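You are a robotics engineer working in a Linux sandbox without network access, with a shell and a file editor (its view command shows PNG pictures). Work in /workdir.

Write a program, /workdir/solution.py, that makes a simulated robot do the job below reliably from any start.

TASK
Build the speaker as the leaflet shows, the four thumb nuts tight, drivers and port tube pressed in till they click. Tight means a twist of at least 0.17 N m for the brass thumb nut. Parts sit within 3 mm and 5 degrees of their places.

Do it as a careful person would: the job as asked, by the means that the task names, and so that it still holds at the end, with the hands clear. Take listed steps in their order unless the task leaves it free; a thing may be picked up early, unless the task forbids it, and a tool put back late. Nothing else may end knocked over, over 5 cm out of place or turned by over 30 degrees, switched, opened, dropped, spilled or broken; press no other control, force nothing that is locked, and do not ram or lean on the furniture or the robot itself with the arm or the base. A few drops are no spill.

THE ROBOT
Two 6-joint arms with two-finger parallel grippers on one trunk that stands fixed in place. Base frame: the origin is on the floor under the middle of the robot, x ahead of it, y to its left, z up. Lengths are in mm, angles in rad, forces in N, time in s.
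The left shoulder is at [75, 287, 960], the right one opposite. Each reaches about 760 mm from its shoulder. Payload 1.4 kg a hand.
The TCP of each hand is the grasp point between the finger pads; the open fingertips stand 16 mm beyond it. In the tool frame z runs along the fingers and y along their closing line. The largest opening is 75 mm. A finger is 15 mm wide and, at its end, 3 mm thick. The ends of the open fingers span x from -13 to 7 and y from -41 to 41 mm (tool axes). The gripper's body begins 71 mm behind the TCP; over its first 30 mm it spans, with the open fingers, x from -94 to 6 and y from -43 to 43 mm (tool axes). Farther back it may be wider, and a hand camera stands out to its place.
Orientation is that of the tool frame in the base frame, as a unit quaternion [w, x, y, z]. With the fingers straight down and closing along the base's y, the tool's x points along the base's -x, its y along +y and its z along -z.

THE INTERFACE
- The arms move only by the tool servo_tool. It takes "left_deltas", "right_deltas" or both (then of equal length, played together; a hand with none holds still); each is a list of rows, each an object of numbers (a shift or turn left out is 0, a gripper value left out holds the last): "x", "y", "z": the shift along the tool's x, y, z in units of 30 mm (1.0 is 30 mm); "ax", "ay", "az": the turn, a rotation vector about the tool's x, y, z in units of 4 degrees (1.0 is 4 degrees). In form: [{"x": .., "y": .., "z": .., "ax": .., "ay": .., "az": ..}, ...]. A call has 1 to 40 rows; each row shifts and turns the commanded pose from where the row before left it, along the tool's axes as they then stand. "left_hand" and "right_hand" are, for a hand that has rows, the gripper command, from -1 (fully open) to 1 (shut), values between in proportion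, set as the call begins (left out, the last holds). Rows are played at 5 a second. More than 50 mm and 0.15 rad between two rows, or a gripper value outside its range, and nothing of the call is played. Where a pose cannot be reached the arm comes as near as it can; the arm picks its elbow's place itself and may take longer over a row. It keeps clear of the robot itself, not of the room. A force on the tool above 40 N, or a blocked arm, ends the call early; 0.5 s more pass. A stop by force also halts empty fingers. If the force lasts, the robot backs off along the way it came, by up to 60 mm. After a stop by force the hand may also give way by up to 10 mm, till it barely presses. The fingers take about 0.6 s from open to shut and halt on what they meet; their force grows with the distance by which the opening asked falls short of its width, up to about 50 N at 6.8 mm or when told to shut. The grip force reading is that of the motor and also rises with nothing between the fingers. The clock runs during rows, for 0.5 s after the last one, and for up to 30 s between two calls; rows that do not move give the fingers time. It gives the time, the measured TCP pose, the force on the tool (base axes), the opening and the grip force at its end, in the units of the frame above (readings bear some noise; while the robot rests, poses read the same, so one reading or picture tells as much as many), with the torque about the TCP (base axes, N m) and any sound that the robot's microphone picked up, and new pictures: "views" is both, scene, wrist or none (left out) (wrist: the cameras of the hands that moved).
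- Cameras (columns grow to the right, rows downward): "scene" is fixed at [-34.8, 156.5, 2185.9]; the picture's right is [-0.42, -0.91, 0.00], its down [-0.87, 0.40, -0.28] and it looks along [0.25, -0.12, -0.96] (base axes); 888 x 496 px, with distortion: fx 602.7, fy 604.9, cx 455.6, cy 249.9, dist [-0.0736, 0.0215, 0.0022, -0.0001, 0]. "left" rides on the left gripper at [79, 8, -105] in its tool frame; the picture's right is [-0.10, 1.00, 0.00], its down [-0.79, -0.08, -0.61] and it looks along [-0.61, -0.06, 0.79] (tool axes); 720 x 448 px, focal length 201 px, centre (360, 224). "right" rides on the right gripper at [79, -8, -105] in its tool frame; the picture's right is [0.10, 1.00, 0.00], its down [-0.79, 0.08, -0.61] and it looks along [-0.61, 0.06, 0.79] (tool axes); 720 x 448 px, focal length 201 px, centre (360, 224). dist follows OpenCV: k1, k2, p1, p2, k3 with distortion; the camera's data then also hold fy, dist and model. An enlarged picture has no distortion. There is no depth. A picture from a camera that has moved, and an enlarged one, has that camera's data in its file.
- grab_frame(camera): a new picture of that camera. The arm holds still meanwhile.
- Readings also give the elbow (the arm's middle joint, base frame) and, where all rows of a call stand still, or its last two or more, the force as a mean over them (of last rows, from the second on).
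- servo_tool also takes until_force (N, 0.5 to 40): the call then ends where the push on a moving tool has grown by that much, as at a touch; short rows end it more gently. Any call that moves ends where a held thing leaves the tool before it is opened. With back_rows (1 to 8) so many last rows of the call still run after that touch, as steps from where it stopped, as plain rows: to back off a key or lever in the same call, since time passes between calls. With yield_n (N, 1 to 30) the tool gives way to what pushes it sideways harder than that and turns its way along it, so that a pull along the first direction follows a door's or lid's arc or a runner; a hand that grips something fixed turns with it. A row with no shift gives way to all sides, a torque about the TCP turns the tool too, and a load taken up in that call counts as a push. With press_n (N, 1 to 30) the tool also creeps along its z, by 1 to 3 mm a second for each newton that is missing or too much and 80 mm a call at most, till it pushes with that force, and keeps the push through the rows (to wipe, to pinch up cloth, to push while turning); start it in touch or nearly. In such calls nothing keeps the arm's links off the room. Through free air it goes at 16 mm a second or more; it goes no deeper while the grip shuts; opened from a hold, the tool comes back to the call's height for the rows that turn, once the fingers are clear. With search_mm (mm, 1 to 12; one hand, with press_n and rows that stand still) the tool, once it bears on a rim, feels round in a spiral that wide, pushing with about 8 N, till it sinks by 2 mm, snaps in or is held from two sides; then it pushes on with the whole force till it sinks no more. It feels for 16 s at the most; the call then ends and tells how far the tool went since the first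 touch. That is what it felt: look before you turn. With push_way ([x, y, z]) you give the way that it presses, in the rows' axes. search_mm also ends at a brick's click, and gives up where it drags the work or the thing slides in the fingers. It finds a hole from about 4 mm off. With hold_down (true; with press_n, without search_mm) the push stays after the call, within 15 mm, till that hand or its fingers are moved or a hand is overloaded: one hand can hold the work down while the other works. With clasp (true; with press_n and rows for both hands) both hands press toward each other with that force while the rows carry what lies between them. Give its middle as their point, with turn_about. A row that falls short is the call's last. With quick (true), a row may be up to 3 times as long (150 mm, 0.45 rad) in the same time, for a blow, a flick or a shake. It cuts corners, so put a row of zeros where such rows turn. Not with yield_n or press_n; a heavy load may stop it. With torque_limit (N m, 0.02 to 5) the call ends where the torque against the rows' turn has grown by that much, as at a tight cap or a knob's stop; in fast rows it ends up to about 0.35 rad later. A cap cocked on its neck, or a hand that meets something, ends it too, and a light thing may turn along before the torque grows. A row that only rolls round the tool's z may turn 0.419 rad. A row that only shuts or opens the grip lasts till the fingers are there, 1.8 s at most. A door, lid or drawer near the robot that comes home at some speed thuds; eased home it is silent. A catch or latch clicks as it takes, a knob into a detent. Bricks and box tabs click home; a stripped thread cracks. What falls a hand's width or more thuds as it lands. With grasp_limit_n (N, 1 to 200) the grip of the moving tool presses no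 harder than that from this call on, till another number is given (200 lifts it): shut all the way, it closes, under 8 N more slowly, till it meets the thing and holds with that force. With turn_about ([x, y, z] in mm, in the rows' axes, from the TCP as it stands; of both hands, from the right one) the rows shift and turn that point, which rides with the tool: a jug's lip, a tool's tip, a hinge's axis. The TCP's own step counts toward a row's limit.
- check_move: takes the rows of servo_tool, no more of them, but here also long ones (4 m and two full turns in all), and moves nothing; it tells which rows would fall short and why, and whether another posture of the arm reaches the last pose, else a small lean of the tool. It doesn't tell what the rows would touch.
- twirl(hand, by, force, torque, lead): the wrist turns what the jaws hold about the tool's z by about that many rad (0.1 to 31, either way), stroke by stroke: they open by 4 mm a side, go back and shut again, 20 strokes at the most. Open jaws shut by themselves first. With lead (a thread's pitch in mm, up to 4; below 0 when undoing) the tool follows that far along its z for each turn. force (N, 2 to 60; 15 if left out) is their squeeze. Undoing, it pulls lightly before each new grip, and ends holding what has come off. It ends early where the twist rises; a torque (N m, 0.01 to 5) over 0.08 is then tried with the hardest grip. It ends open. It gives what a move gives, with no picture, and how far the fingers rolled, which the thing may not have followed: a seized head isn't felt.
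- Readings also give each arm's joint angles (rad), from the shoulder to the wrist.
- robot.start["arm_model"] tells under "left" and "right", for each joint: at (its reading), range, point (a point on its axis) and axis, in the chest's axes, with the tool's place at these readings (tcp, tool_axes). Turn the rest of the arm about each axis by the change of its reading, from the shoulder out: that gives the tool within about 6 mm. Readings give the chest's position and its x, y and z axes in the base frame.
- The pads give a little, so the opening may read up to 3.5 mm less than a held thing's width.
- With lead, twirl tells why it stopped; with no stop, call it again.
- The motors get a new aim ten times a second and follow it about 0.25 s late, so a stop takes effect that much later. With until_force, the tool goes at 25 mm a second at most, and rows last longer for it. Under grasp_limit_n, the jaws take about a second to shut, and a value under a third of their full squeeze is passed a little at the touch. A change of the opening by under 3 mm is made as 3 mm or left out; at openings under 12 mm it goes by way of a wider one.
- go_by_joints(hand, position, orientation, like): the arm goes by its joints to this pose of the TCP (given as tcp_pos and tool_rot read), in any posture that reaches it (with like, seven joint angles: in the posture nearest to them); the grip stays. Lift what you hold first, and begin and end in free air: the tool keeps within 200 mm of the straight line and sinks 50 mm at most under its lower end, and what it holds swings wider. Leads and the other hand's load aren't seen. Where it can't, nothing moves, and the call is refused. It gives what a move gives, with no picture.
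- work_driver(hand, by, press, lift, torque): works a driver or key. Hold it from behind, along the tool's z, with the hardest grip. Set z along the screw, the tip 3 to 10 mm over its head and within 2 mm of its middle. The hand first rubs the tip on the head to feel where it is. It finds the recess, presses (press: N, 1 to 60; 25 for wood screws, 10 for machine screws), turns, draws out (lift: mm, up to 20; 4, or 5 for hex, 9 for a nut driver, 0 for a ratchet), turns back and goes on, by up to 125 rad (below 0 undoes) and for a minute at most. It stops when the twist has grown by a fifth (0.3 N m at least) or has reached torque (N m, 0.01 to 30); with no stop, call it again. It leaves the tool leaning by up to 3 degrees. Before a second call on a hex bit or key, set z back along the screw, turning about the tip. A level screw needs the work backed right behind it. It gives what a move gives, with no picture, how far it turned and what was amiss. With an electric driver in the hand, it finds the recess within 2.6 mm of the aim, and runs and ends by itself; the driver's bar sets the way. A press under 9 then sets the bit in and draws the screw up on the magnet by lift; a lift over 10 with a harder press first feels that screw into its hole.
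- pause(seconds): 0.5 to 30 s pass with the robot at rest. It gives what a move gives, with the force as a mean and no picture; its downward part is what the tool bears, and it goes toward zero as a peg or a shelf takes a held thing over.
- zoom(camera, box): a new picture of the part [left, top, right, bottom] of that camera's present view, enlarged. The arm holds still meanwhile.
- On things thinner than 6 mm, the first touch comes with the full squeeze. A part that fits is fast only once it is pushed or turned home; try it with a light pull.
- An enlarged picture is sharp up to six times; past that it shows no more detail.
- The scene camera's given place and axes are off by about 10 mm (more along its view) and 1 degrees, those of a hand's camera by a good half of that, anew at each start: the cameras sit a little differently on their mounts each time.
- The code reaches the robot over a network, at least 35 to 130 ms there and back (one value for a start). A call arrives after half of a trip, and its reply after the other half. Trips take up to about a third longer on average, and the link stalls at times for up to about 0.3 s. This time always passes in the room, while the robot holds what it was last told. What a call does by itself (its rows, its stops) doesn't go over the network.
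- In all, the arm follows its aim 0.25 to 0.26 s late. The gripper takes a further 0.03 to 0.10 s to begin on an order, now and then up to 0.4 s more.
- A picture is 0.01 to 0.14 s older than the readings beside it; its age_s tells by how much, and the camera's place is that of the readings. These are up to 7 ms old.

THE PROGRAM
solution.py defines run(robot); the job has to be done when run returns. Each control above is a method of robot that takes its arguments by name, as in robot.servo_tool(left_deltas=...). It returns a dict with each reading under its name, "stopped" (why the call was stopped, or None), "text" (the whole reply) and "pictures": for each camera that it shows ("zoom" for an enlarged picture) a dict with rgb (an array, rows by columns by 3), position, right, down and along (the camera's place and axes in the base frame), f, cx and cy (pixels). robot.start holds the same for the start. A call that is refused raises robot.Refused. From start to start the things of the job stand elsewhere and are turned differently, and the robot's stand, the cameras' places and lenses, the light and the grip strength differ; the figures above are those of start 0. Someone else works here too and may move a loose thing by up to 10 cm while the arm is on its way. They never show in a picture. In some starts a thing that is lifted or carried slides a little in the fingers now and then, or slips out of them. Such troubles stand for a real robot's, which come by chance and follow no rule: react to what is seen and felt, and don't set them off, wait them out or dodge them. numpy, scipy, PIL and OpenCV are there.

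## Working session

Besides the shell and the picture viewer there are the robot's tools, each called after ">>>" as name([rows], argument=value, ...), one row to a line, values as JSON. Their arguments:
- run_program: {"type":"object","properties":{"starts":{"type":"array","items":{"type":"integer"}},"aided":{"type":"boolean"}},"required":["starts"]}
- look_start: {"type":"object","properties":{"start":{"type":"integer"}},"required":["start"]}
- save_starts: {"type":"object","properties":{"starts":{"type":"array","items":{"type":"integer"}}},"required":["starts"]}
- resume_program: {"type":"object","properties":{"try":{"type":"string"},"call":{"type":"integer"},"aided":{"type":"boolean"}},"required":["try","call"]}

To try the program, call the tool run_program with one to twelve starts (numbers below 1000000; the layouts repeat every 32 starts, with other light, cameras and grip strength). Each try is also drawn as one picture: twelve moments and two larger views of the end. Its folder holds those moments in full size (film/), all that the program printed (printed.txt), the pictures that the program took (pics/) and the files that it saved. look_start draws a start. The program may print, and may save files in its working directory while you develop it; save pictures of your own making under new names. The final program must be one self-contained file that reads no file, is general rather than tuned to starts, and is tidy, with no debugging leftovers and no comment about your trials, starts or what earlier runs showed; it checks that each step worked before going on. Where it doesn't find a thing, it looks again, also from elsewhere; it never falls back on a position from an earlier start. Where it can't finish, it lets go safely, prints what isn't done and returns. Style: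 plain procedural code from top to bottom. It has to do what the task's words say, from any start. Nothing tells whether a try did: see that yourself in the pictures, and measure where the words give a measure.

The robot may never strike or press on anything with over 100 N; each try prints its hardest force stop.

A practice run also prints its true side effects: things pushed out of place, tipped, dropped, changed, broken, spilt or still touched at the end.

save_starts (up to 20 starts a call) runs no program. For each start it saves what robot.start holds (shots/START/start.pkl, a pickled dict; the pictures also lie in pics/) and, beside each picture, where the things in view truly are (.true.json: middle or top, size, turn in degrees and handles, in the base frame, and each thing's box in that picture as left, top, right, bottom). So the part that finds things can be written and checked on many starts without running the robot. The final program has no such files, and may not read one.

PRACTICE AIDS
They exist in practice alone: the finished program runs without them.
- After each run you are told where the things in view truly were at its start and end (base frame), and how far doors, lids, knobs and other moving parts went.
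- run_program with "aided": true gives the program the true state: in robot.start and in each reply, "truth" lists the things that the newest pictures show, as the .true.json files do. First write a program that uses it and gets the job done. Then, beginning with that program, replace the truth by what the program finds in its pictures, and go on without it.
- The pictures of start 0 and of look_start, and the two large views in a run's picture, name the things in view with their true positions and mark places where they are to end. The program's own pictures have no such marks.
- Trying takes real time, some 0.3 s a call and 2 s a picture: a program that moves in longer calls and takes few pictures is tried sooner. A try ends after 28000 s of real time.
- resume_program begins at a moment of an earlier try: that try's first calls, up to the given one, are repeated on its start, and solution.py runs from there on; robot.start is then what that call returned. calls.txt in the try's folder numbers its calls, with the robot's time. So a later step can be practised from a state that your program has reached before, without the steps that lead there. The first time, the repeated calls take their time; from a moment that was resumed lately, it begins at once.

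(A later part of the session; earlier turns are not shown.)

```bash
cd /workdir && cat src/a_geometry* src/b_kin* src/c_sh* src/d_kinds*
```

```text
"""Builds the speaker kit. Lengths are in mm; a pose is a 4 x 4 matrix in the base frame."""
from functools import lru_cache
from types import SimpleNamespace

import cv2
import numpy as np
from scipy import ndimage
from scipy.optimize import least_squares
from scipy.spatial import ConvexHull
from scipy.spatial.transform import Rotation

HANDS = ('left', 'right')
TABLE = 740.0
UP = np.array([0.0, 0.0, 1.0])

cell = SimpleNamespace()


class Record(SimpleNamespace):
    """Named values; a record is equal only to itself."""
    __eq__, __ne__, __hash__ = object.__eq__, object.__ne__, object.__hash__


class Trouble(Exception):
    """An attempt did not work; another one may."""


class Defeat(Exception):
    """The job cannot be finished."""


# ---------------------------------------------------------------- geometry

def unit(v):
    v = np.asarray(v, float)
    return v / np.maximum(np.linalg.norm(v, axis=-1, keepdims=True), 1e-9)


def shift(x=0.0, y=0.0, z=0.0):
    at = np.stack(np.broadcast_arrays(x, y, z), -1)
    pose = np.tile(np.eye(4), at.shape[:-1] + (1, 1))
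    pose[..., :3, 3] = at
    return pose


def spin(axis, degrees):
    angle = np.radians(degrees)
    i, j = {'x': (1, 2), 'y': (2, 0), 'z': (0, 1)}[axis]
    pose = np.tile(np.eye(4), np.shape(angle) + (1, 1))
    pose[..., i, i] = pose[..., j, j] = np.cos(angle)
    pose[..., j, i], pose[..., i, j] = np.sin(angle), -np.sin(angle)
    return pose


def frame(at, axes):
    pose = shift(*at)
    pose[:3, :3] = Rotation.from_matrix(axes).as_matrix()
    return pose


def inv(pose):
    return np.linalg.inv(pose)


def apply(pose, points):
    points = np.asarray(points, float)
    if points.ndim == 1:
        return pose[..., :3, :3] @ points + pose[..., :3, 3]
    return points @ np.swapaxes(pose[..., :3, :3], -1, -2) + pose[..., None, :3, 3]


def nudge(pose, twist):
    """The pose, shifted by twist[:3] and turned about its own origin by the rotation vector twist[3:] (rad)."""
    moved = shift(*(pose[:3, 3] + twist[:3]))
    moved[:3, :3] = Rotation.from_rotvec(twist[3:]).as_matrix() @ pose[:3, :3]
    return moved


def twist_between(a, b):
    turn = b[..., :3, :3] @ np.swapaxes(a[..., :3, :3], -1, -2)
    return np.concatenate([b[..., :3, 3] - a[..., :3, 3], Rotation.from_matrix(turn).as_rotvec()], -1)


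def gap(a, b):
    """Distance (mm) and angle (degrees) between two poses."""
    twist = twist_between(a, b)
    return np.linalg.norm(twist[..., :3], axis=-1), np.degrees(np.linalg.norm(twist[..., 3:], axis=-1))


def heading(pose):
    return np.degrees(np.arctan2(pose[..., 1, 0], pose[..., 0, 0]))


def level(pose, z):
    return shift(*pose[:2, 3], z) @ spin('z', heading(pose))


def product(*families):
    """Every product of one pose from each family."""
    poses = np.eye(4)[None]
    for family in families:
        poses = (poses[:, None] @ np.reshape(family, (-1, 4, 4))).reshape(-1, 4, 4)
    return poses


# ---------------------------------------------------------------- the arms

FEET = {'left': shift(60, 300, 960), 'right': shift(60, -300, 960)}
UPPER_ARM, FOREARM, CRANK, WRIST = 264.0, 252.3, 13.75, 74.0
WRIST_TO_TCP = np.array([44.3, 0.0, 166.3])
JOINT_LOW = np.array([-140.0, -88.0, 42.0, -88.0, -88.0, -118.0])
JOINT_HIGH = np.array([140.0, 118.0, 175.0, 88.0, 88.0, 118.0])

# What the readings do not know: 6 joint offsets (degrees), the sag of 4 joints (degrees per metre of lever),
# the foot's shift and lean, and the camera's shift and turn on its mount.
FLAWS_USUAL = np.r_[np.zeros(6), 2.5, -3.0, 12.5, 13.0, np.zeros(11)]
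FLAWS_SPREAD = np.r_[np.full(6, 2.5), 2.0, 2.0, 2.5, 2.5, 4.0, 4.0, 4.0, 0.5, 0.5, 4.0, 4.0, 8.0, 0.5, 0.5, 0.5]


def links(joints):
    """Frames at the shoulder, elbow, wrist bend, wrist swing and TCP, from the arm's foot."""
    q = np.moveaxis(joints, -1, 0)
    shoulder = spin('z', -q[0]) @ shift(20) @ spin('y', q[1])
    elbow = shoulder @ shift(z=UPPER_ARM) @ spin('y', q[2] - CRANK)
    bend = elbow @ shift(z=FOREARM) @ spin('y', q[3] + CRANK)
    swing = bend @ shift(z=WRIST) @ spin('x', -q[4])
    return shoulder, elbow, bend, swing, swing @ spin('z', -q[5]) @ shift(*WRIST_TO_TCP)


def solve_joints(tool, straightest=CRANK):
    """Joint angles (degrees) for tool poses given from the arm's foot. An arm that is too short keeps the height and stays closer in."""
    wrist = apply(tool, -WRIST_TO_TCP)
    azimuth = np.degrees(np.arctan2(wrist[..., 1], wrist[..., 0]))
    axes = spin('z', -azimuth) @ tool
    pitch = np.arctan2(axes[..., 0, 2], axes[..., 2, 2]) % (2 * np.pi)
    out = np.hypot(wrist[..., 0], wrist[..., 1]) - 20 - WRIST * np.sin(pitch)
    up = wrist[..., 2] - WRIST * np.cos(pitch)
    longest = abs(UPPER_ARM + FOREARM * np.exp(1j * np.radians(straightest - CRANK)))
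    out = np.minimum(out, np.sqrt(np.maximum(longest ** 2 - up ** 2, 0)))
    fold = np.arccos(np.clip((out ** 2 + up ** 2 - UPPER_ARM ** 2 - FOREARM ** 2) / (2 * UPPER_ARM * FOREARM), -1, 1))
    lean = np.arctan2(out, up) - np.arctan2(FOREARM * np.sin(fold), UPPER_ARM + FOREARM * np.cos(fold))
    swing, roll = np.arcsin(np.clip(axes[..., 1, 2], -1, 1)), -np.arctan2(axes[..., 1, 0], axes[..., 1, 1])
    joints = np.degrees(np.stack([np.radians(-azimuth), lean, fold, pitch - lean - fold, swing, roll], -1))
    return joints + (0, 0, CRANK, -CRANK, 0, 0)


def joint_errors(flaws, joints):
    *hinges, tool = links(joints)
    weight_at = apply(tool, np.array([-44.0, 0.0, -110.0]))
    axes = [hinge[..., :3, 1] for hinge in hinges[:3]] + [-hinges[3][..., :3, 0]]
    errors = np.zeros(np.shape(joints)) + flaws[:6]
    for j, (hinge, axis) in enumerate(zip(hinges, axes)):
        errors[..., j + 1] += flaws[6 + j] * np.cross(axis, hinge[..., :3, 3] - weight_at)[..., 2] / 1000
    return errors


def true_foot(hand, flaws):
    return nudge(FEET[hand], np.r_[flaws[10:13], np.radians(flaws[13:15]), 0])


def true_tool(hand, flaws, read):
    joints = solve_joints(inv(FEET[hand]) @ read)
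    return true_foot(hand, flaws) @ links(joints + joint_errors(flaws, joints))[-1]


def true_mount(hand, flaws):
    return nudge(cell.mounts[hand], np.r_[flaws[15:18], np.radians(flaws[18:])])


def true_camera(hand, flaws, told):
    return true_tool(hand, flaws, told @ inv(cell.mounts[hand])) @ true_mount(hand, flaws)


def joints_for(hand, tool, straightest=CRANK):
    """The joint readings at which the tool truly stands at these poses."""
    flaws = cell.flaws[hand]
    joints = solve_joints(inv(true_foot(hand, flaws)) @ tool, straightest + flaws[2])
    return joints - joint_errors(flaws, joints - flaws[:6])


def tool_for(hand, joints):
    flaws = cell.flaws[hand]
    return true_foot(hand, flaws) @ links(joints + joint_errors(flaws, joints))[-1]


def leeway(hand, tool):
    """Degrees between the joints and their nearest stop at these poses."""
    joints = joints_for(hand, tool)
    return np.minimum(joints - JOINT_LOW, JOINT_HIGH - joints).min(-1)


# ---------------------------------------------------------------- shapes
# A solid is convex and is given by its corners. An edge point is a place and a direction.

def block(x0, x1, y0, y1, z0, z1):
    return np.array([(x, y, z) for x in (x0, x1) for y in (y0, y1) for z in (z0, z1)], float)


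def rounded(x, y, z, radius):
    """A block about the origin with rounded edges."""
    bulge = radius * (unit(block(0, 1, 0, 1, 0, 1)[1:]) - 1)
    return np.vstack([((x, y, z) + bulge) * signs for signs in block(-1, 1, -1, 1, -1, 1)])


def ring(radius, z, x=0.0, y=0.0, count=48):
    a = np.arange(count) * 2 * np.pi / count
    return np.c_[x + radius * np.cos(a), y + radius * np.sin(a), np.full(count, z), -np.sin(a), np.cos(a), 0 * a]


def drum(radius, z0, z1, x=0.0, y=0.0):
    return np.vstack([ring(radius, z, x, y)[:, :3] for z in (z0, z1)])


def lathe(*profile):
    """A round solid from pairs of a radius and a height."""
    return np.vstack([ring(radius, z)[:, :3] for radius, z in profile])


def loop(corners, step=3.0):
    """Evenly spaced edge points round a closed polygon."""
    corners = np.vstack([corners, corners[:1]]).astype(float)
    sides = np.diff(corners, axis=0)
    ends = np.r_[0, np.cumsum(np.linalg.norm(sides, axis=1))]
    along = np.arange(step / 2, ends[-1], step)
    side = np.searchsorted(ends, along) - 1
    return np.c_[corners[side] + (along - ends[side])[:, None] * unit(sides[side]), unit(sides[side])]


def rectangle(x, y, z, step=3.0):
    return loop([(-x, -y, z), (x, -y, z), (x, y, z), (-x, y, z)], step)


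def flip(edges):
    return edges * (1, 1, 1, -1, -1, -1)


def planes_of(solids):
    """The faces of each solid, as rows of an outward normal and an offset."""
    faces = [np.unique(ConvexHull(solid).equations.round(4), axis=0) for solid in solids]
    return np.array([np.resize(planes, (max(map(len, faces)), 4)) for planes in faces], 'float32')


def crossings(points, eye, planes, inset):
    """Where the lines from the points (0) to the eye (1) enter and leave each solid."""
    outside = np.einsum('nk,spk->nsp', np.float32(points), planes[..., :3], optimize=True) + planes[..., 3] + np.float32(inset)
    rate = planes[..., :3] @ np.float32(eye) + planes[..., 3] + np.float32(inset) - outside
    at = -outside / np.where(rate == 0, np.float32(1e-6), rate)
    return np.where(rate < 0, at, -np.inf).max(-1), np.where(rate >= 0, at, np.inf).min(-1)


def outline(solid, eye, step=2.0):
    """The edge points at which a solid stands out against its background."""
    along = unit(solid.mean(0) - eye)
    right = unit(np.cross(along, (0.31, 0.53, 0.79)))
    flat = (solid - eye) @ np.c_[right, np.cross(right, along)] / np.maximum((solid - eye) @ along, 5)[:, None]
    return loop(solid[cv2.convexHull(np.float32(flat * 1000), returnPoints=False)[:, 0]], step)


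def joint_outline(kind, eye, step=2.0):
    """The outline of a thing's first two solids, taken together."""
    parts = [outline(solid, eye, step) for solid in kind.solids[:2]]
    return np.vstack([edges[np.greater(*crossings(edges[:, :3], eye, kind.planes[other, None], 0.1))[:, 0]]
                      for edges, other in zip(parts, (1, 0))])


def skin(solids, step):
    """Points on the solids' surfaces."""
    points = []
    for solid in solids:
        for a, b, c in solid[ConvexHull(solid).simplices]:
            n = int(max(np.linalg.norm(v) for v in (b - a, c - a, c - b)) * 1.5 / step) + 1
            u, v = np.triu_indices(n + 1)
            points.append(a + np.outer(u, b - a) / n + np.outer(n - v, c - a) / n)
    points = np.vstack([solid for solid in solids if len(solid) < 30] + points)
    return points[np.unique(np.round(points / step), axis=0, return_index=True)[1]]


# Sections of a finger: height along the tool's z, back edge, thickness.
FINGER = [(16, -6, 3.2), (-11, -28, 7.6), (-34, -53, 17.5), (-44, -94, 21), (-62, -94, 25)]
HAND_BODY = [block(-96, 8, -48, 48, -105, -59), block(66, 98, -17, 17, -135, -101), block(-20, 70, -8, 8, -135, -115)]
WRIST_BODY = [block(-76, -12, -32, 32, -200, -105)]


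def fingers(opening):
    sections = [block(back, 6, opening / 2, opening / 2 + thick, z, z)[::2] for z, back, thick in FINGER]
    return [np.vstack(pair) * (1, side, 1) for side in (1, -1) for pair in zip(sections, sections[1:])]


FINGER_POINTS = skin(fingers(0)[:4], 5.0)
BODY_POINTS = np.vstack([skin(HAND_BODY, 9.0), skin(WRIST_BODY, 18.0)])


def hand_points(opening):
    finger = FINGER_POINTS + (0, opening / 2, 0)
    return np.vstack([finger, finger * (1, -1, 1), BODY_POINTS])


def fingertip_edges(opening):
    """The outline of both fingertips as the hand's own camera sees it."""
    corners = np.array([(6, 11.5, -20), (6, 7.6, -11), (6, 3.2, 15.2), (6, 2.5, 16), (6, 0.4, 15.6), (-6, 0, 15.5), (-17, 0, 2), (-26, 0, -12)])
    edges = loop(corners + (0, opening / 2, 0), 0.7)
    edges = edges[:np.argmin(np.linalg.norm(edges[:, :3] - corners[-1] - (0, opening / 2, 0), axis=1))]
    return np.vstack([edges, flip(edges * (1, -1, 1, 1, -1, 1))])


# ---------------------------------------------------------------- the things of the job

def define(name, solids, edges, spills=np.zeros((0, 4, 4)), floor=None, **more):
    """A kind of thing, in its own frame.

    edges(eye, up)  the edge points to look for, by shade
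    colour          the shade by which it stands out from afar
    rests, spills   the ways in which it lies at first, and after a fall
    stages          the ways in which it can be set down
    floor           the half sizes and the height of a surface on which other things may lie
    """
    points = skin(solids, 7.0)
    centre = (points.min(0) + points.max(0)) / 2
    size = np.linalg.norm(points - centre, axis=1).max()
    return Record(name=name, solids=solids, planes=planes_of(solids), edges=edges, points=points, middle=centre, size=size,
                  spills=spills, floor=floor, **more)


def middle(thing):
    return apply(thing.pose, thing.kind.middle)


def turns(count):
    return spin('z', np.arange(count) * 360 / count)


def resting(solids, *ways, axis='y', sector=360):
    """Poses on a plane at height 0. A way of resting is a tilt about the axis, and the number of headings to try in the sector."""
    poses = [np.zeros((0, 4, 4))]
    for tilt, headings in ways:
        tipped = apply(spin(axis, tilt), np.vstack(solids))
        centre = (tipped.min(0) + tipped.max(0)) / 2
        poses.append(product(spin('z', np.arange(headings) * sector / headings), shift(-centre[0], -centre[1], -tipped[:, 2].min()), spin(axis, tilt)))
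    return np.vstack(poses)


def pinches(span, depth, lines, leans=np.arange(-21, 43, 7)):
    """Grips that close to a span along the y of each line, with the fingertips that deep past it."""
    return span, product(lines, spin('y', 180 - leans), shift(z=depth - 16))


def mirrored(solid, *signs):
    return [solid * (x, y, 1) for x, y in signs]


ENDS, SIDES, CORNERS = [(1, 1), (-1, 1)], [(1, 1), (1, -1)], [(1, 1), (-1, -1), (1, -1), (-1, 1)]
EITHER_WAY = spin('z', [0, -5, 5, 180, 175, 185])
UNIQUE, BOX, ROUND, ALL_ROUND = turns(1), product(turns(2), spin('x', [0, 180])), turns(24), np.arange(-180, 180, 7.5)
BOARD_TOP, RIM = TABLE + 8, TABLE + 85

# A parts board has its origin on its green surface.
BOARD_RIM = mirrored(block(-160, 160, 134, 140, -8, 4), *SIDES) + mirrored(block(154, 160, -140, 140, -8, 4), *ENDS)


def board_edges(eye, up):
    inner = np.vstack([rectangle(154, 134, z, 5.0) for z in (0, 4)])
    faces_eye = np.cross(inner[:, 3:], eye - inner[:, :3])[:, 2] > 0
    return [('green', inner[faces_eye == (inner[:, 2] == 0)]), ('wood', outline(block(-160, 160, -140, 140, -8, 4), eye, 5.0))]


BOARD = define('parts board', BOARD_RIM + [block(-160, 160, -140, 140, -8, 0)], board_edges, symmetry=UNIQUE, floor=(160, 140, 0))

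# The cabinet has its origin in the middle of its rim; x runs from the terminals to the port.
STUDS, STUD_TOP = [(124 * x, 40 * y) for x, y in CORNERS], 24.0
PEGS, SLOT = [(-64, -18), (-26, 18)], -2.0
RIBS = [block(x - 1.4, x + 1.4, -29, 29, -70, -60) for x in (-112, -76, 32, 68)]
SLOT_POSTS = [post + (SLOT, 0, 0) for post in mirrored(block(5.25, 11.2, 36, 43, -70, -4), *CORNERS)]
RED_TERMINAL = block(-156, -140, 5, 19, -58, -44)
CABINET_SOLIDS = (mirrored(block(-140, 140, 43, 55, -85, 0), *SIDES) + mirrored(block(128, 140, -55, 55, -85, 0), *ENDS)
                  + mirrored(block(114, 128, 30, 43, -70, 0), *CORNERS) + SLOT_POSTS + RIBS + mirrored(RED_TERMINAL, *SIDES)
                  + [block(x - 3, x + 3, y - 3, y + 3, 0, STUD_TOP) for x, y in STUDS] + [block(-140, 140, -55, 55, -85, -70)])


def cabinet_edges(eye, up):
    half = [(114, -43), (114, -30), (128, -30), (128, 30), (114, 30), (114, 43)]
    inner = loop([(x * side, y * side, 0) for side in (1, -1) for x, y in half], 4.0)
    faces_eye = np.cross(inner[:, 3:], eye - inner[:, :3])[:, 2] > 8
    light = [inner[faces_eye & (np.abs(inner[:, 0] - SLOT) > 14)] - (0, 0, 69.5, 0, 0, 0)]
    for x in (rib[:, 0].mean() for rib in RIBS):
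        side = np.sign(eye[0] - x)
        if abs(eye[0] - x) > 35:
            face = loop([(x + 1.35 * side, y * side, z) for y, z in ((-28, -60.3), (28, -60.3), (28, -69.5), (-28, -69.5))])
            light.append(face[face[:, 5] == 0])
    tops = np.vstack([rectangle(2.95, 3.5, 0, 2.0) + (*post[:, :2].mean(0), -4, 0, 0, 0) for post in SLOT_POSTS])
    light.append(tops[np.abs(tops[:, 1]) < 42.5])
    return [('wood', rectangle(140, 55, 0, 4.0)), ('wood', flip(inner)), ('light', np.vstack(light)), ('red', outline(RED_TERMINAL, eye, 3.0))]


CABINET = define('cabinet', CABINET_SOLIDS, cabinet_edges, colour='wood', rests=product(EITHER_WAY, shift(z=85)), symmetry=UNIQUE, floor=(136, 51, -70),
                 grips=[pinches(19, 14, product(shift(SLOT, 0, -14), turns(2), shift(y=45.5), turns(2), shift(4)))], stages=product(turns(24), shift(z=85)))

# The crossover has its origin on top of its plate.
CROSSOVER_SOLIDS = [drum(11.9, 0, 25.8), block(-27, 27, -26, 26, -2, 0), drum(5.25, 0, 15, -17.8, 17.1), block(12, 24, -23.2, -15.4, 0, 8)]


def crossover_edges(eye, up):
    holes = np.vstack([flip(ring(2.6, 0, 19 * side, 18 * side, 12)) for side in (1, -1)])
    return [('orange', joint_outline(CROSSOVER, eye)), ('orange', holes), ('lemon', outline(CROSSOVER_SOLIDS[2], eye)),
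            ('white', outline(CROSSOVER_SOLIDS[3][1::2], eye))]


CROSSOVER = define('crossover', CROSSOVER_SOLIDS, crossover_edges, colour='orange', rests=product(turns(24), shift(z=6)), symmetry=UNIQUE,
                   grips=[pinches(24, 4, product(shift(z=17), turns(2), spin('z', np.arange(-90, 11, 10))))], stages=product(turns(12), shift(z=6)),
                   spills=product(turns(24), shift(z=12), np.vstack([spin(axis, [-20, 20]) for axis in 'xy'])))

PAD_SOLID = rounded(15, 27, 20, 4)


def pad_edges(eye, up):
    axis = np.argmax(np.abs(up))
    top = PAD_SOLID[PAD_SOLID[:, axis] * np.sign(up[axis]) > PAD_SOLID[:, axis].max() - 1.8]
    return [('grey', outline(PAD_SOLID, eye)), ('light', outline(top, eye, 3.0))]


PAD = define('damping pad', [PAD_SOLID], pad_edges, colour='light', rests=resting([PAD_SOLID], (0, 12), sector=180), symmetry=BOX,
             spills=np.vstack([resting([PAD_SOLID], (90, 12), axis=axis, sector=180) for axis in 'xy'] + [resting([PAD_SOLID], (28, 24), (55, 24))]),
             stages=np.vstack([resting([PAD_SOLID], (0, 6), sector=180)] + [resting([PAD_SOLID], (18, 8), (90, 5), axis=axis) for axis in 'xy']),
             grips=[pinches(30, 4, product(shift(0, [-14, 0, 14], 15), spin('z', 90))), pinches(54, 4, shift(z=16)),
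                    pinches(54, -2, UNIQUE, ALL_ROUND), pinches(30, -8, spin('z', 90), np.arange(37.5, 143, 7.5)),
                    pinches(40, 4, product(shift(10), spin('y', 90), spin('z', 90)))])

BRACE_SOLID = rounded(42, 4.5, 34, 1.2)


def brace_edges(eye, up):
    side = np.sign(eye[1])
    window = ring(20, 4.5) @ np.kron(np.eye(2), spin('x', -90 * side)[:3, :3]).T
    ends = [edges[np.abs(edges[:, 4]) > 0.9] for edges in (outline(BRACE_SOLID, eye, 0.5), rectangle(41.65, 3.5, 33.65, 0.5))]
    return [('timber', np.vstack([outline(BRACE_SOLID, eye, 3.0), *ends, flip(window) if abs(eye[1]) > 25 else window[:0]]))]


def window_pinches(span, turn, out, leans):
    """Grips for a brace that lies flat, with one finger in its window."""
    line = spin('y', turn) @ shift(out) @ spin('x', -90) @ spin('z', 90)
    return span, np.vstack([pinches(span, 3.5 - lean / 10, product(line, turns(2), shift(3 - lean / 5.5)), np.array([lean]))[1] for lean in leans])


BRACE_HOLDER = shift(-30, 85) @ spin('z', 90)
BRACE = define('window brace', [BRACE_SOLID], brace_edges, colour='wood', rests=resting([BRACE_SOLID], (0, 12), sector=180), symmetry=BOX,
               spills=product(turns(24)[:12], shift(z=[5, 22]), np.vstack([UNIQUE, *(spin(axis, [-38, -18, 18, 38]) for axis in 'xy')]), spin('x', 90)),
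               stages=resting([BRACE_SOLID], (0, 9), (90, 6), axis='x', sector=180),
               grips=[pinches(9, 7, shift(3, 0, 26)), window_pinches(24, 0, 30, (0, 20, 40, 45, 50)), window_pinches(16, 90, 26, (0, 20))])

# The baffle has its origin on its white top face.
WOOFER_HOLES, TWEETER_HOLE, PORT_HOLE = (-82.0, 32.0), -25.0, 92.4
BAFFLE_SOLID = rounded(140, 55, 6, 2.5) - (0, 0, 6)
BAFFLE_HOLES = np.vstack([ring(24.4, 0, x) for x in WOOFER_HOLES] + [ring(16.5, 0, TWEETER_HOLE, 0, 36), ring(15.4, 0, PORT_HOLE, 0, 36)]
                         + [ring(3.3, 0, x, y, 12) for x, y in STUDS])


def baffle_edges(eye, up):
    return [('white', rectangle(139.2, 54.2, -0.3, 4.0)), ('white', flip(BAFFLE_HOLES))]


BAFFLE = define('baffle', [BAFFLE_SOLID], baffle_edges, colour='white', rests=product(EITHER_WAY, shift(z=26)), symmetry=UNIQUE, floor=(140, 55, 0),
                grips=[pinches(17, 4, product(shift(-0.5, 0, -6.5), spin('z', [90, -90])))], stages=product(turns(24), shift(z=12)),
                spills=product(EITHER_WAY, shift(z=[12, 50, 95]), spin('y', [-15, 0, 15])))

# The round parts have their origin in the middle of their top face.
NUT_SOLIDS = [lathe((11.2, 0), (11.95, -0.75), (11.95, -9.2), (11.2, -10)), drum(7, -15, -10)]
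WOOFER_SOLIDS = [lathe((28, 0), (29, -1), (29, -9)), lathe((23.5, -9), (23.5, -14), (16, -30)), lathe((17, -30), (17, -40), (16, -41))]
TWEETER_SOLIDS = [lathe((20.3, 0), (21, -0.7), (21, -8.8)), drum(15.5, -27, -9)]
TUBE_SOLIDS = [lathe((17.9, 0), (18.9, -1), (18.9, -9.1)), lathe((14.25, -9), (14.25, -52.7), (12.9, -54))]


def nut_edges(eye, up):
    return [('brass', joint_outline(NUT, eye, 1.5)), ('light', np.vstack([flip(ring(3.3, 0, count=16)), ring(3.3, -15, count=16)]))]


def woofer_edges(eye, up):
    cone = ring(19.2, -2.5)
    cone[:, :3] += (eye - cone[:, :3]) * 2.5 / max(eye[2] + 2.5, 20)
    inner = ('yellow', cone) if eye[2] > 20 else ('dark', flip(ring(23.5, -9.6)))
    return [('dark', outline(WOOFER_SOLIDS[0], eye)), ('dark', outline(WOOFER_SOLIDS[2], eye)), inner]


def tweeter_edges(eye, up):
    magnet = outline(TWEETER_SOLIDS[1], eye, 1.5)
    return [('dark', outline(TWEETER_SOLIDS[0], eye, 1.5)), ('metal', magnet if up[2] < 0.7 else magnet[:0])]


def tube_edges(eye, up):
    return [('red', joint_outline(TUBE, eye, 1.5))]


def round_kind(name, solids, edges, colour, depth, foot, rests, lying):
    """A round part is held by its widest ring, that far below its top face; upside down, by its foot (a width and a depth)."""
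    leans = np.arange(-135, 136, 7.5)
    grips = [pinches(2 * solids[0][:, 0].max(), 4, shift(z=-depth), leans), pinches(foot[0], 4, shift(z=-foot[1]), 180 + leans[11:-11])]
    return define(name, solids, edges, colour=colour, symmetry=ROUND, grips=grips, rests=resting(solids, (0, 1), *rests),
                  spills=resting(solids, (180, 1), (155, 8), (lying, 16), (lying - 22, 12), (20, 8)), stages=resting(solids, (0, 1), (lying, 12), (105, 8), (180, 1)))


NUT = round_kind('thumb nut', NUT_SOLIDS, nut_edges, 'yellow', 5, (23.9, 8.5), [(32, 8), (90, 12), (180, 1)], 90)
NUT.stages = np.vstack([NUT.stages, resting(NUT_SOLIDS, (20, 8))])
WOOFER = round_kind('woofer', WOOFER_SOLIDS, woofer_edges, 'yellow', 3, (34, 36), [], 69)
TWEETER = round_kind('tweeter', TWEETER_SOLIDS, tweeter_edges, 'dark', 3, (31, 21), [], 72)
TUBE = round_kind('port tube', TUBE_SOLIDS, tube_edges, 'red', 4, (28.5, 46), [(85, 24), (180, 1)], 85)
for short, length in ((NUT, 15), (TUBE, 54)):
    short.grips.append(pinches(length, 4, shift(z=-length / 2) @ spin('x', [90, -90]), np.zeros(1)))

# What stands round the job: the robot's chest, and the leaflet, whose origin is in the middle of its foot.
CHEST = define('chest', [block(60, 165, -430, 430, TABLE, 900)], None)
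SHEET = apply(spin('y', 27), block(0, 2, -210, 210, 0, 297))
LEAFLET = define('leaflet', [block(x, 150, -212, 212, 0, 2 * x + 20) for x in range(0, 130, 10)], lambda eye, up: [('white', outline(SHEET, eye, 6.0))])
LEAFLET.planes = planes_of([SHEET])


def leaflet_step(kind, places, engages, within, rests=0.0, gape=10.0, force=200, slack=4.0, wiggle=0.0):
    """A step of the leaflet. The places are in the cabinet's frame. On its way down the part engages between two heights over its
    place, lined up within so many mm and wiggled by so many degrees. It is let go at the height where it rests, the jaws parting
    by the gape, and must then be seen within the slack."""
    return Record(kind=kind, places=places, engages=engages, within=within, rests=rests, gape=gape, force=force, slack=slack, wiggle=wiggle)


STEPS = {step.kind: step for step in [
    leaflet_step(CROSSOVER, [shift(-45, 0, -67.5)], (13, 13), 0.8, gape=8),
    leaflet_step(PAD, [shift(x, 0, -50) for x in (-94, 50)], (10, 10), 1.0, rests=4, gape=4, force=8, slack=2.0),
    leaflet_step(BRACE, [shift(SLOT, 0, -36) @ spin('z', 90)], (70, 66), 0.7, wiggle=2.9),
    leaflet_step(BAFFLE, [shift(z=12)], (24, 24), 1.0, gape=8, wiggle=1.0),
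    leaflet_step(NUT, [shift(x, y, 32.5) for x, y in STUDS], (6.5, 6.5), 0.9, slack=8),
    leaflet_step(WOOFER, [shift(x, 0, 21) for x in WOOFER_HOLES], (32, 8), 1.3, rests=3, gape=8, slack=9),
    leaflet_step(TWEETER, [shift(TWEETER_HOLE, 0, 21)], (18, 16), 1.0, rests=3, gape=8, slack=8),
    leaflet_step(TUBE, [shift(PORT_HOLE, 0, 21)], (45, 42), 1.2, rests=3, gape=8, slack=9)]}
```

```bash
cd /workdir && cat src/e_mov* src/f_see*
```

```text
# ---------------------------------------------------------------- moving

MAP_CORNER, MAP_SIZE = np.array([60, -760]), np.array([860, 1520])
SWING = np.array([0.45, 0.0, 0.0, 0.0, -0.5, 0.6])
PARKED = {'left': np.array([-45.0, -25, 110, 72, 0, 0]), 'right': np.array([55.0, -25, 110, 72, 0, 0])}


def call(name, **arguments):
    try:
        reply = getattr(cell.robot, name)(**arguments)
    except cell.robot.Refused as refusal:
        raise Trouble(f'{name} was refused: {refusal}') from None
    if reply.get('time_s') is not None:
        cell.readings.update(reply)
    cell.sounds += str(reply.get('heard') or '')
    return reply


def read_tool(hand):
    axes = Rotation.from_quat(np.roll(cell.readings[hand + '_tool_rot'], -1)).as_matrix()
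    return frame(cell.readings[hand + '_tcp_pos'], axes)


def tool(hand):
    return true_tool(hand, cell.flaws[hand], read_tool(hand))


def width(hand):
    return cell.readings[hand + '_width']


def stance(x, y, z, yaw=0.0, tilt=0.0):
    """The tool pointing down, its fingertips tilted away from its camera's side."""
    return shift(x, y, z) @ spin('z', yaw) @ spin('y', 180 - np.asarray(tilt))


def height_map(things, margin):
    """The height of whatever lies within the margin of each square millimetre."""
    solids = [apply(thing.pose, solid) for thing in things for solid in thing.kind.solids]
    heights = np.full(MAP_SIZE, TABLE, 'float32')
    for solid in sorted(solids, key=lambda corners: corners[:, 2].max()):
        outline = cv2.convexHull(np.round(solid[:, :2] - MAP_CORNER)[:, ::-1].astype('int32'))
        cv2.fillConvexPoly(heights, outline, float(solid[:, 2].max()))
    return cv2.dilate(heights, cv2.getStructuringElement(cv2.MORPH_ELLIPSE, (2 * margin + 1,) * 2))


def headroom(heights, poses, points):
    """How far points that ride on these poses could be lowered before they touch."""
    room = []
    for some in np.array_split(np.float32(poses), 1 + len(poses) // 300):
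        placed = np.float32(points) @ some[:, :3, :3].transpose(0, 2, 1) + some[:, None, :3, 3]
        x, y = (np.clip(placed[..., k] - (MAP_CORNER[k] - 0.5), 0, MAP_SIZE[k] - 1).astype('int32') for k in (0, 1))
        room.append((placed[..., 2] - heights[x, y]).min(1))
    return np.concatenate(room)


def standing(*left_out):
    return [thing for thing in cell.things if thing is not cell.held and thing not in left_out]


def aims_for(hand, way, extra=0.0):
    """The commands that bring the tool to these poses, given how far the soft joints lagged last."""
    joints = joints_for(hand, np.asarray(way), JOINT_LOW[2] - 8) + cell.lags[hand] + extra
    return FEET[hand] @ links(np.clip(joints, JOINT_LOW - (0, 0, 16, 0, 0, 0), JOINT_HIGH))[-1]


def servo(hand, aims, pace=30.0, opening=None, rest=1, **options):
    """Play the way through these commanded poses, at most that many mm a row. Tells whether the torque limit ended it."""
    rows, last = [], cell.aims[hand]
    for aim in aims:
        distance, angle = gap(last, aim)
        count = int(max(distance / pace, angle / min(pace / 2, 24 if 'quick' in options else 8))) + 1
        step = twist_between(last, aim) / count
        for k in range(count):
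            back = nudge(last, step * k)[:3, :3].T
            values = np.r_[back @ step[:3] / 30, np.degrees(back @ step[3:]) / 4]
            rows.append(dict(zip(('x', 'y', 'z', 'ax', 'ay', 'az'), values.tolist())))
        last = aim
    rows += [{'x': 0.0}] * rest
    if opening is not None:
        options[hand + '_hand'] = float(np.clip(1 - opening / 37.5, -1, 1))
    for first in range(0, len(rows), 40):
        stopped = call('servo_tool', **{hand + '_deltas': rows[first:first + 40]}, **options)['stopped']
        if stopped:
            cell.aims[hand] = read_tool(hand)
            if 'torque_limit' in options:
                return True
            raise Trouble(stopped)
    cell.aims[hand] = last
    return False


def renew_aim(hand):
    """A stop leaves the commanded pose unknown by some mm; in free air, set it outright."""
    aim = cell.aims[hand]
    call('go_by_joints', hand=hand, position=aim[:3, 3].tolist(), like=list(cell.readings[hand + '_joint angles']),
         orientation=np.roll(Rotation.from_matrix(aim[:3, :3]).as_quat(), 1).tolist())


def grip(hand, opening, force=200):
    servo(hand, [], opening=opening, rest=2 if force > 50 else 5, grasp_limit_n=force)


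def note_lag(hand, trust=1.0):
    aim, read = (solve_joints(inv(FEET[hand]) @ pose) for pose in (cell.aims[hand], read_tool(hand)))
    cell.lags[hand] += trust * (aim - read - cell.lags[hand])


def push(hand, *way, pace=5.0, **options):
    return servo(hand, aims_for(hand, way), pace, **options)


def come_down(hand, goal, drop, way=(), pace=12.0, **options):
    """Come to a pose from above and from one side, so that each joint's play is taken up the same way every time."""
    down = shift(z=[drop, drop - 1, 7, 4.5, 2.5, 1, 0]) @ goal
    aims = aims_for(hand, [*way, down[0], *down])
    aims[-8] = aims_for(hand, down[0], SWING)
    servo(hand, aims, pace, **options)


def settle(hand, goal, way=(), pace=15.0, trust=0.6, **options):
    """Come to a pose in free air, and learn the joints' lag there."""
    come_down(hand, goal, 11, way, pace, **options)
    note_lag(hand, trust)


def park(hand):
    travel(hand, tool_for(hand, PARKED[hand]), 40)


def travel(hand, goal, opening=None):
    """Go to a pose by way of the joints, over everything that stands in between."""
    if leeway(hand, goal) < -12:
        raise Trouble('a place is out of reach')
    if cell.active != hand:
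        park(cell.active)
    cell.active = hand
    start, end = joints_for(hand, tool(hand)), joints_for(hand, goal)
    way = tool_for(hand, np.linspace(start, end, int(np.abs((end - start) / (1, 1, 1, 1.5, 1.5, 1.7)).max() / 4.2) + 2))
    points = hand_points(max(width(hand), opening or 0))
    if cell.held:
        points = np.vstack([points, apply(cell.in_hand, cell.held.kind.points)])
    needed = way[:, 2, 3] + np.maximum(18 - headroom(height_map(standing(), 14), way, points), 0)
    apart = np.abs(np.subtract.outer(*[np.arange(len(way))] * 2))
    way[:, 2, 3] = (needed - 25 * np.maximum(apart - 1, 0)).max(1)
    way = way if way[-1, 2, 3] > goal[2, 3] + 11 else way[:-1]
    settle(hand, goal, way, 32.0 if cell.held else 45.0, 1.0, opening=opening)


# ---------------------------------------------------------------- pictures and edge fitting
# A shade mixes the logarithms of red, green and blue, in one or more ways. Going along an edge, it is higher on the left.

SHADES = {'light': [(0.33, 0.34, 0.33)], 'dark': [(-0.33, -0.34, -0.33)], 'white': [(0, 0.3, 0.7)], 'wood': [(1.5, 0, -1.0)],
          'green': [(-1.0, 1.5, -0.5)], 'orange': [(1.2, -0.7, -0.5)], 'red': [(1.2, -2.1, 0.9)], 'lemon': [(-0.3, 1.0, -0.7)],
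          'yellow': [(0.3, 0.4, -0.7)], 'brass': [(0.3, 0.4, -0.7), (0.1, 0.1, 0.1)], 'metal': [(0.25, 0.25, 0.25), (-0.25, -0.25, -0.25)],
          'grey': [(0.1, -1.0, 1.0), (0.2, 0.2, 0.2), (-0.2, -0.2, -0.2)], 'timber': [(1.2, 0, -1.2), (0.25, 0.25, 0.25), (-0.25, -0.25, -0.25)]}
PICTURE = np.array([720, 448])


def to_pixels(view, points):
    local = apply(inv(view.pose), points)
    return local[..., :2] / np.maximum(local[..., 2:], 1.0) * view.f + view.centre


def on_plane(view, pixels, z):
    rays = np.c_[(pixels - view.centre) / view.f, np.ones(len(pixels))] @ view.pose[:3, :3].T
    return view.pose[:3, 3] + rays * (z - view.pose[2, 3]) / np.minimum(rays[:, 2:], -0.02)


def camera_of(picture):
    return frame(picture['position'], np.c_[picture['right'], picture['down'], picture['along']])


def take_view(camera, box):
    picture = call('zoom', camera=camera, box=[float(side) for side in box])['pictures']['zoom']
    colours = np.float32(picture['rgb']) + 12
    return Record(pose=camera_of(picture), f=picture['f'], centre=np.array([picture['cx'], picture['cy']]), log=np.log(colours),
                  smooth=cv2.GaussianBlur(colours, (0, 0), 0.9), free=np.ones(colours.shape[:2], 'uint8'))


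def locate_view(view):
    """Give a hand's view its true pose, and mask what the hand hides."""
    flaws = cell.flaws[view.hand]
    view.pose = true_mount(view.hand, flaws)
    hidden = np.zeros(PICTURE[::-1], 'uint8')
    for solid in fingers(view.opening) + [block(-96, 10, -52, 52, -85, -59)]:
        cv2.fillConvexPoly(hidden, cv2.convexHull(to_pixels(view, solid).astype('int32')), 1)
    view.free = 1 - cv2.dilate(hidden, np.ones((2 * int(2.5 + view.f / 250) + 1,) * 2))
    view.pose = true_camera(view.hand, flaws, view.told)


@lru_cache(20)
def shade(view, name, blur=1):
    return np.atleast_3d(cv2.GaussianBlur(view.log @ np.float32(SHADES[name]).T, (0, 0), blur))


def lookup(image, pixels):
    x, y = (np.clip(pixels[..., k], 0, image.shape[1 - k] - 1).astype('int32') for k in (0, 1))
    return image[y, x]


def in_sight(view, pixels):
    return ((pixels > 3) & (pixels + 3 < view.free.shape[::-1])).all(-1) & (lookup(view.free, pixels) > 0)


def unhidden(points, eye, things):
    """Which of the points can be seen from the eye past these things."""
    seen = np.ones(len(points), bool)
    for thing in things:
        enter, leave = crossings(apply(inv(thing.pose), points), apply(inv(thing.pose), eye), thing.kind.planes, 0.5)
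        seen &= (np.maximum(enter, 0) > np.minimum(leave, 1)).all(1)
    return seen


def visible_edges(view, kind, pose, screens):
    """A thing's edge points that this view should show, by shade, in the thing's frame."""
    eye = view.pose[:3, 3]
    groups = kind.edges(apply(inv(pose), eye), pose[2, :3])
    points = apply(pose, np.vstack([edges[:, :3] for _, edges in groups]))
    seen = in_sight(view, to_pixels(view, points))
    ray = apply(pose, kind.middle) - eye
    near = [thing for thing in screens
            if np.linalg.norm(np.cross(unit(ray), middle(thing) - eye)) < kind.size + thing.kind.size]
    seen[seen] = unhidden(points[seen], eye, near + [SimpleNamespace(kind=kind, pose=pose)])
    ends = np.cumsum([len(edges) for _, edges in groups])
    return [(name, edges[keep]) for (name, edges), keep in zip(groups, np.split(seen, ends)) if keep.any()]


def edge_pixels(view, pose, edges):
    points = apply(pose, edges[:, :3])
    pixels = to_pixels(view, points)
    along = unit(to_pixels(view, points + 0.2 * edges[:, 3:] @ pose[:3, :3].T) - pixels)
    return points, pixels, np.c_[-along[:, 1], along[:, 0]]


def match_edges(view, pose, groups, reach):
    """Rows of: the edge point, the pixel at which its edge was found, the edge's normal, and its strength."""
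    steps = np.arange(-reach - 1.5, reach + 1.6, 0.5)
    found = [np.zeros((0, 8))]
    for name, edges in groups:
        _, pixels, normals = edge_pixels(view, pose, edges)
        across = pixels[:, None] + steps[:, None] * normals[:, None]
        colours = cv2.remap(view.smooth, np.float32(across - 0.5), None, cv2.INTER_LINEAR, borderMode=cv2.BORDER_REPLICATE)
        profile = colours / colours.mean(1, keepdims=True) @ np.transpose(SHADES[name])
        drop = (profile[:, :-4] - profile[:, 4:]).max(-1) * in_sight(view, across[:, 2:-2])
        appeal = np.minimum(drop, 0.15 + 0.2 * drop) * np.exp(-0.5 * (steps[2:-2] / reach) ** 2)
        best = np.argmax(appeal[:, 1:-1], 1) + 1
        before, peak, after = (drop[np.arange(len(best)), best + k] for k in (-1, 0, 1))
        offset = steps[best + 2] + 0.5 * np.clip(0.5 * (before - after) / np.minimum(before - 2 * peak + after, -1e-9), -1, 1)
        found.append(np.c_[edges[:, :3], pixels + offset[:, None] * normals, normals, np.clip(peak / 0.08, 0, 1)])
    return np.vstack(found)


def fit(views, kind, start, prior, spread, screens=(), reaches=(8, 5, 3, 2), axes=np.eye(3)):
    """Bring a thing's edges onto those in the pictures. The spread (mm, degrees, along the axes) holds the pose near the prior."""
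    pose, root = start, np.kron(np.eye(2), axes) / np.r_[spread[:3], np.radians(spread[3:])]
    firm = root @ root.T
    grains = [max(1.0, 0.3 * view.f / np.linalg.norm(start[:3, 3] - view.pose[:3, 3])) for view in views]
    for turn, reach in enumerate(reaches):
        if turn in (0, len(reaches) - 2):
            groups = [visible_edges(view, kind, pose, screens) for view in views]
        matches = [match_edges(view, pose, group, reach * grain) for view, group, grain in zip(views, groups, grains)]
        strength = np.concatenate([found[:, 7] for found in matches])
        for _ in range(4):
            misses, slopes = [], []
            for view, found, grain in zip(views, matches, grains):
                points, normals = apply(pose, found[:, :3]), found[:, 5:7]
                local = apply(inv(view.pose), points)
                pull = np.c_[normals, -(normals * local[:, :2]).sum(1) / local[:, 2]] * view.f / local[:, 2:] @ view.pose[:3, :3].T
                misses.append(((found[:, 3:5] - to_pixels(view, points)) * normals).sum(1) / grain)
                slopes.append(np.c_[pull, np.cross(points - pose[:3, 3], pull)] / grain)
            miss, slope = np.concatenate(misses), np.vstack(slopes)
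            weight = strength / (1 + (miss / (0.3 * reach)) ** 2) ** 2 / 2
            info = slope.T * weight @ slope
            pose = nudge(pose, np.linalg.solve(info + firm, slope.T * weight @ miss + firm @ twist_between(pose, prior)))
    good = strength * np.exp(-(miss / 1.2) ** 4)
    return SimpleNamespace(pose=pose, info=info, shown=len(good), count=good.sum(), share=good.sum() / (len(good) + 12))


def search(views, kind, guesses, span, screens=(), keep=3):
    """Shift each guess over the table's plane; return the poses whose edges agree best with the pictures."""
    grid = np.mgrid[-1:1:21j, -1:1:21j, 0:1].reshape(3, -1).T * span
    ranked = []
    for pose in guesses:
        score, count = np.zeros(len(grid)), 8
        for view in views:
            blur = int(np.clip(round(span / 14 * view.f / np.linalg.norm(pose[:3, 3] - view.pose[:3, 3])), 1, 9))
            for name, edges in visible_edges(view, kind, pose, screens):
                points, _, normals = edge_pixels(view, pose, edges[::2 + len(edges) // 40])
                pixels = to_pixels(view, points + grid[:, None])
                inner, outer = pixels - blur * normals, pixels + blur * normals
                drop = (lookup(shade(view, name, blur), inner) - lookup(shade(view, name, blur), outer)).max(-1)
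                score += (np.clip(drop, -0.2, 0.2) * in_sight(view, inner) * in_sight(view, outer)).sum(1)
                count += len(points)
        ranked.append((score.max() / count, shift(*grid[score.argmax()]) @ pose))
    return [pose for _, pose in sorted(ranked, key=lambda entry: -entry[0])[:keep]]
```

```bash
cd /workdir && cat src/i_hand*
```

```text
# ---------------------------------------------------------------- looking closely, taking and setting down

def look(hand, thing, margin=8.0):
    """An enlarged picture of a thing and what lies round it."""
    lens = cell.lenses[hand]
    mount = true_mount(hand, cell.flaws[hand])
    if cell.held:
        cell.held.pose = tool(hand) @ cell.in_hand
    points = apply(thing.pose, np.vstack(thing.kind.solids))
    wide = SimpleNamespace(pose=tool(hand) @ mount, f=lens['f'], centre=np.array([lens['cx'], lens['cy']]))
    pixels = np.clip(to_pixels(wide, np.vstack([points + offset for offset in block(*[-margin, margin] * 2, 0, 0)])), 0, PICTURE)
    size = PICTURE * np.clip((np.ptp(pixels, axis=0) / PICTURE).max(), 1 / 6, 1)
    corner = np.clip((pixels.min(0) + pixels.max(0) - size) / 2, 0, PICTURE - size)
    view = snap(hand, (*corner, *(corner + size)))
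    view.tool = view.pose @ inv(mount)
    if cell.held:
        cell.held.pose = view.tool @ cell.in_hand
    return view


def check_speaker(hand, span=3):
    """Look at the speaker and correct the poses of all its parts."""
    mark = landmark()
    found = refit([look(hand, mark)], mark, span, [span, span, 1.5, 0.4, 0.4, span / 2])
    if found.share < 0.5:
        cell.speaker_known = find_speaker([snap(hand)])
        raise Trouble('the speaker is not where it was')
    put_speaker(found.pose)


def inspect(thing):
    """Look at a part from close by and from three sides, to see how it lies. Tells whether it is there."""
    kind, at, others, views = thing.kind, middle(thing), screens(thing), []
    tools = product(shift(*at), turns(24), spin('y', 180 - np.array([-10, 5, 20, 35, 48])), shift(z=-60 - kind.size))
    eyes = apply(tools, cell.mounts['left'][:3, 3] * (1, 0, 1))
    worth = 0.05 + np.array([unhidden(apply(thing.pose, kind.points[::9]), eye, others).mean() ** 2 for eye in eyes])
    for _ in range(3):
        hand, choice = best_of(tools, 60, worth)
        if hand is None:
            return False
        travel(hand, tools[choice], 60)
        views.append(look(hand, thing, 30))
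        worth *= 1.01 - np.exp(-((eyes - eyes[choice]) ** 2).sum(1) / 130 ** 2)
    seats = cell.cabinet.pose @ shift(z=STEPS[kind].rests) @ STEPS[kind].places
    guesses = [thing.pose, *(seat for seat in seats if np.linalg.norm(seat[:2, 3] - at[:2]) < 30)]
    guesses += [recognise([view], kind, shift(*at) @ spin('z', heading(thing.pose)), 22, others).pose for view in views]
    trials = []
    for thing.pose in guesses:
        trials.append([refit([view], thing, 8, [4, 4, 3, 2, 2, 2]) for view in views])
    fits = max(trials, key=lambda fits: sum(map(evidence, fits)))
    best = max(fits, key=evidence).pose
    new = all(np.linalg.norm(middle(other) - apply(best, kind.middle)) > 0.7 * kind.size for other in parts(kind) if other is not thing)
    thing.inspected = new and np.median([found.share for found in fits]) > 0.45
    thing.pose = best if thing.inspected else guesses[0]
    return thing.inspected


def follow_leads(kind, poses):
    """Inspect these poses until a part of this kind is found at one. Tells whether it was."""
    for pose in poses:
        thing = new_thing(kind, pose)
        try:
            if inspect(thing):
                return True
        finally:
            if not thing.inspected:
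                cell.things.remove(thing)
    return False


def find_again(kind):
    """Look for a missing part where the overview has changed and where it was last seen, then from more and more places."""
    last, views, tried = last_seen(kind), [], []
    near = last[:3, 3]
    if follow_leads(kind, changed_places(kind)[:2] + [level(last, support(near, screens())) @ kind.rests[0]] * fallen(kind)):
        return
    for hand, aside in rounds(near):
        views += look_round(hand, aside)
        leads = [pose for pose in find(views, kind, near, 500) if all(gap(pose, old)[0] > 15 for old in tried)][:3]
        if follow_leads(kind, leads):
            return
        tried += leads


def find_missing():
    """Look for the parts that are missing, then note how the table looks."""
    for kind in missing():
        find_again(kind)
    cell.overview = overview()


def check(hand, thing):
    """Look closely at a loose part and correct its pose."""
    view = look(hand, thing, 14)
    found = refit([view], thing, 12, [8, 8, 3, 6, 6, 8])
    if not thing.inspected:
        other = recognise([view], thing.kind, shift(*middle(thing)), 12, screens(thing))
        found = other if other.share > found.share + 0.06 else found
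    if found.shown < 25:
        return
    if found.count < 0.5 * found.shown + 3:
        forget(thing)
        raise Trouble(f'the {thing.kind.name} is not where it was')
    upright = level(found.pose, support(found.pose[:3, 3]) + thing.kind.rests[0][2, 3])
    if np.all(np.less(gap(found.pose, upright), (6, 16))):
        other = fit([view], thing.kind, found.pose, upright, [8, 8, 1, 0.4, 0.4, 6], screens(thing))
        found = other if other.share > 0.75 * found.share else found
    thing.pose = found.pose


def holding(hand):
    return -5 < width(hand) - cell.span < 7 and cell.readings[hand + '_grasp_force'] > 2


def check_hold(hand):
    """Look at the held part and correct its pose in the hand. Tells whether it was seen there."""
    if not holding(hand):
        raise Trouble(f'the {cell.held.kind.name} is not in the hand')
    view = look(hand, cell.held, 12)
    found = refit([view], cell.held, 3, [2, 0.5, 2, 1.5, 3, 1.5], view.tool[:3, :3])
    if found.share < 0.55:
        slid = refit([view], cell.held, 9, [8, 0.8, 8, 2, 15, 2], view.tool[:3, :3])
        found = slid if slid.share > found.share + 0.04 else found
    if found.share > 0.43:
        cell.held.pose, cell.in_hand = found.pose, inv(view.tool) @ found.pose
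    return found.share > 0.43


def fits_between(hand, goal, opening, least, *left_out):
    """Whether the hand can still be at a pose that has changed since it was planned."""
    return leeway(hand, goal) > -2 and headroom(height_map(standing(*left_out), 1), goal[None], hand_points(opening))[0] > least


def take(thing, plan, force=200):
    """Pick a thing up. Tells whether it did, which it does not where things have moved since the plan was made."""
    hand = plan.hand
    grasp = plan.relabel @ plan.grasp
    planned = thing.pose @ grasp
    travel(hand, shift(z=HOVER) @ planned, opening=plan.opening)
    known = len(missing())
    take_stock([snap(hand)])
    if thing not in cell.things or len(missing()) > known:
        return False
    if thing is cell.cabinet:
        check_speaker(hand, 12)
    else:
        check(hand, thing)
    goal = thing.pose @ grasp
    if np.any(np.greater(gap(goal, planned), (15, 15))):
        return False
    cell.bad_grasps.append(goal)
    if not fits_between(hand, goal, plan.opening, plan.least - 6, thing):
        return False
    come_down(hand, goal, HOVER - 8, pace=9)
    if gap(tool(hand), goal)[0] > 6:
        raise Trouble(f'something is in the way at the {thing.kind.name}')
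    grip(hand, 0, force)
    thing.pose = thing.pose @ plan.relabel
    cell.held, cell.span, cell.taken_from, cell.in_hand = thing, plan.span, thing.pose, inv(tool(hand)) @ thing.pose
    cell.in_hand[1, 3] = inv(plan.grasp)[1, 3]
    if not holding(hand):
        raise Trouble(f'the {thing.kind.name} was missed')
    push(hand, shift(z=HOVER) @ goal, pace=12)
    note_lag(hand)
    if not holding(hand):
        raise Trouble(f'the {thing.kind.name} has slipped out of the hand')
    return True


def let_go(hand, gape, rise=HOVER, back=0.0):
    """Take the strain off the arm, part the jaws, draw them back and go up."""
    here = tool(hand)
    cell.lags[hand] *= 0
    push(hand, here)
    thing, cell.held = cell.held, None
    thing.pose, thing.inspected = here @ cell.in_hand, False
    grip(hand, min(cell.span + gape, 75))
    push(hand, *(shift(z=[0, 8, rise]) @ here @ shift(z=-back)), pace=12)


def set_down(hand, pose):
    """Put the held thing on the table or a board."""
    thing = cell.held
    travel(hand, shift(z=25) @ pose @ inv(cell.in_hand))
    if thing is not cell.cabinet:
        check_hold(hand)
    push(hand, shift(z=6) @ pose @ inv(cell.in_hand))
    cell.lags[hand] *= 0
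    push(hand, shift(z=-3) @ pose @ inv(cell.in_hand), pace=3)
    let_go(hand, 10, HOVER - 10, 15)
    if thing is cell.cabinet:
        put_speaker(pose)
        check_speaker(hand, 15)
    else:
        found = recognise([look(hand, thing, 25)], thing.kind, level(shift(*middle(thing)) @ spin('z', heading(pose)), TABLE), 14, screens(thing))
        thing.pose = found.pose if found.share > 0.5 else thing.pose


def get_clear():
    """After trouble: put down what is still held, free the fingers and go up."""
    hand = cell.active
    if cell.held and holding(hand):
        push(hand, shift(z=HOVER + 25) @ tool(hand), pace=10)
        renew_aim(hand)
        return set_down(hand, plan_stop(hand))
    if cell.held is cell.cabinet:
        put_speaker(level(tool(hand) @ cell.in_hand, RIM))
        cell.speaker_known = False
    elif cell.held:
        cell.held.pose = tool(hand) @ cell.in_hand
        forget(cell.held)
    cell.held = None
    cell.lags[hand] *= 0
    if cell.readings[hand + '_grasp_force'] > 2:
        grip(hand, min(width(hand) + 10, 75))
    push(hand, shift(z=max(900 - tool(hand)[2, 3], 10)) @ tool(hand), pace=12)
    renew_aim(hand)
```

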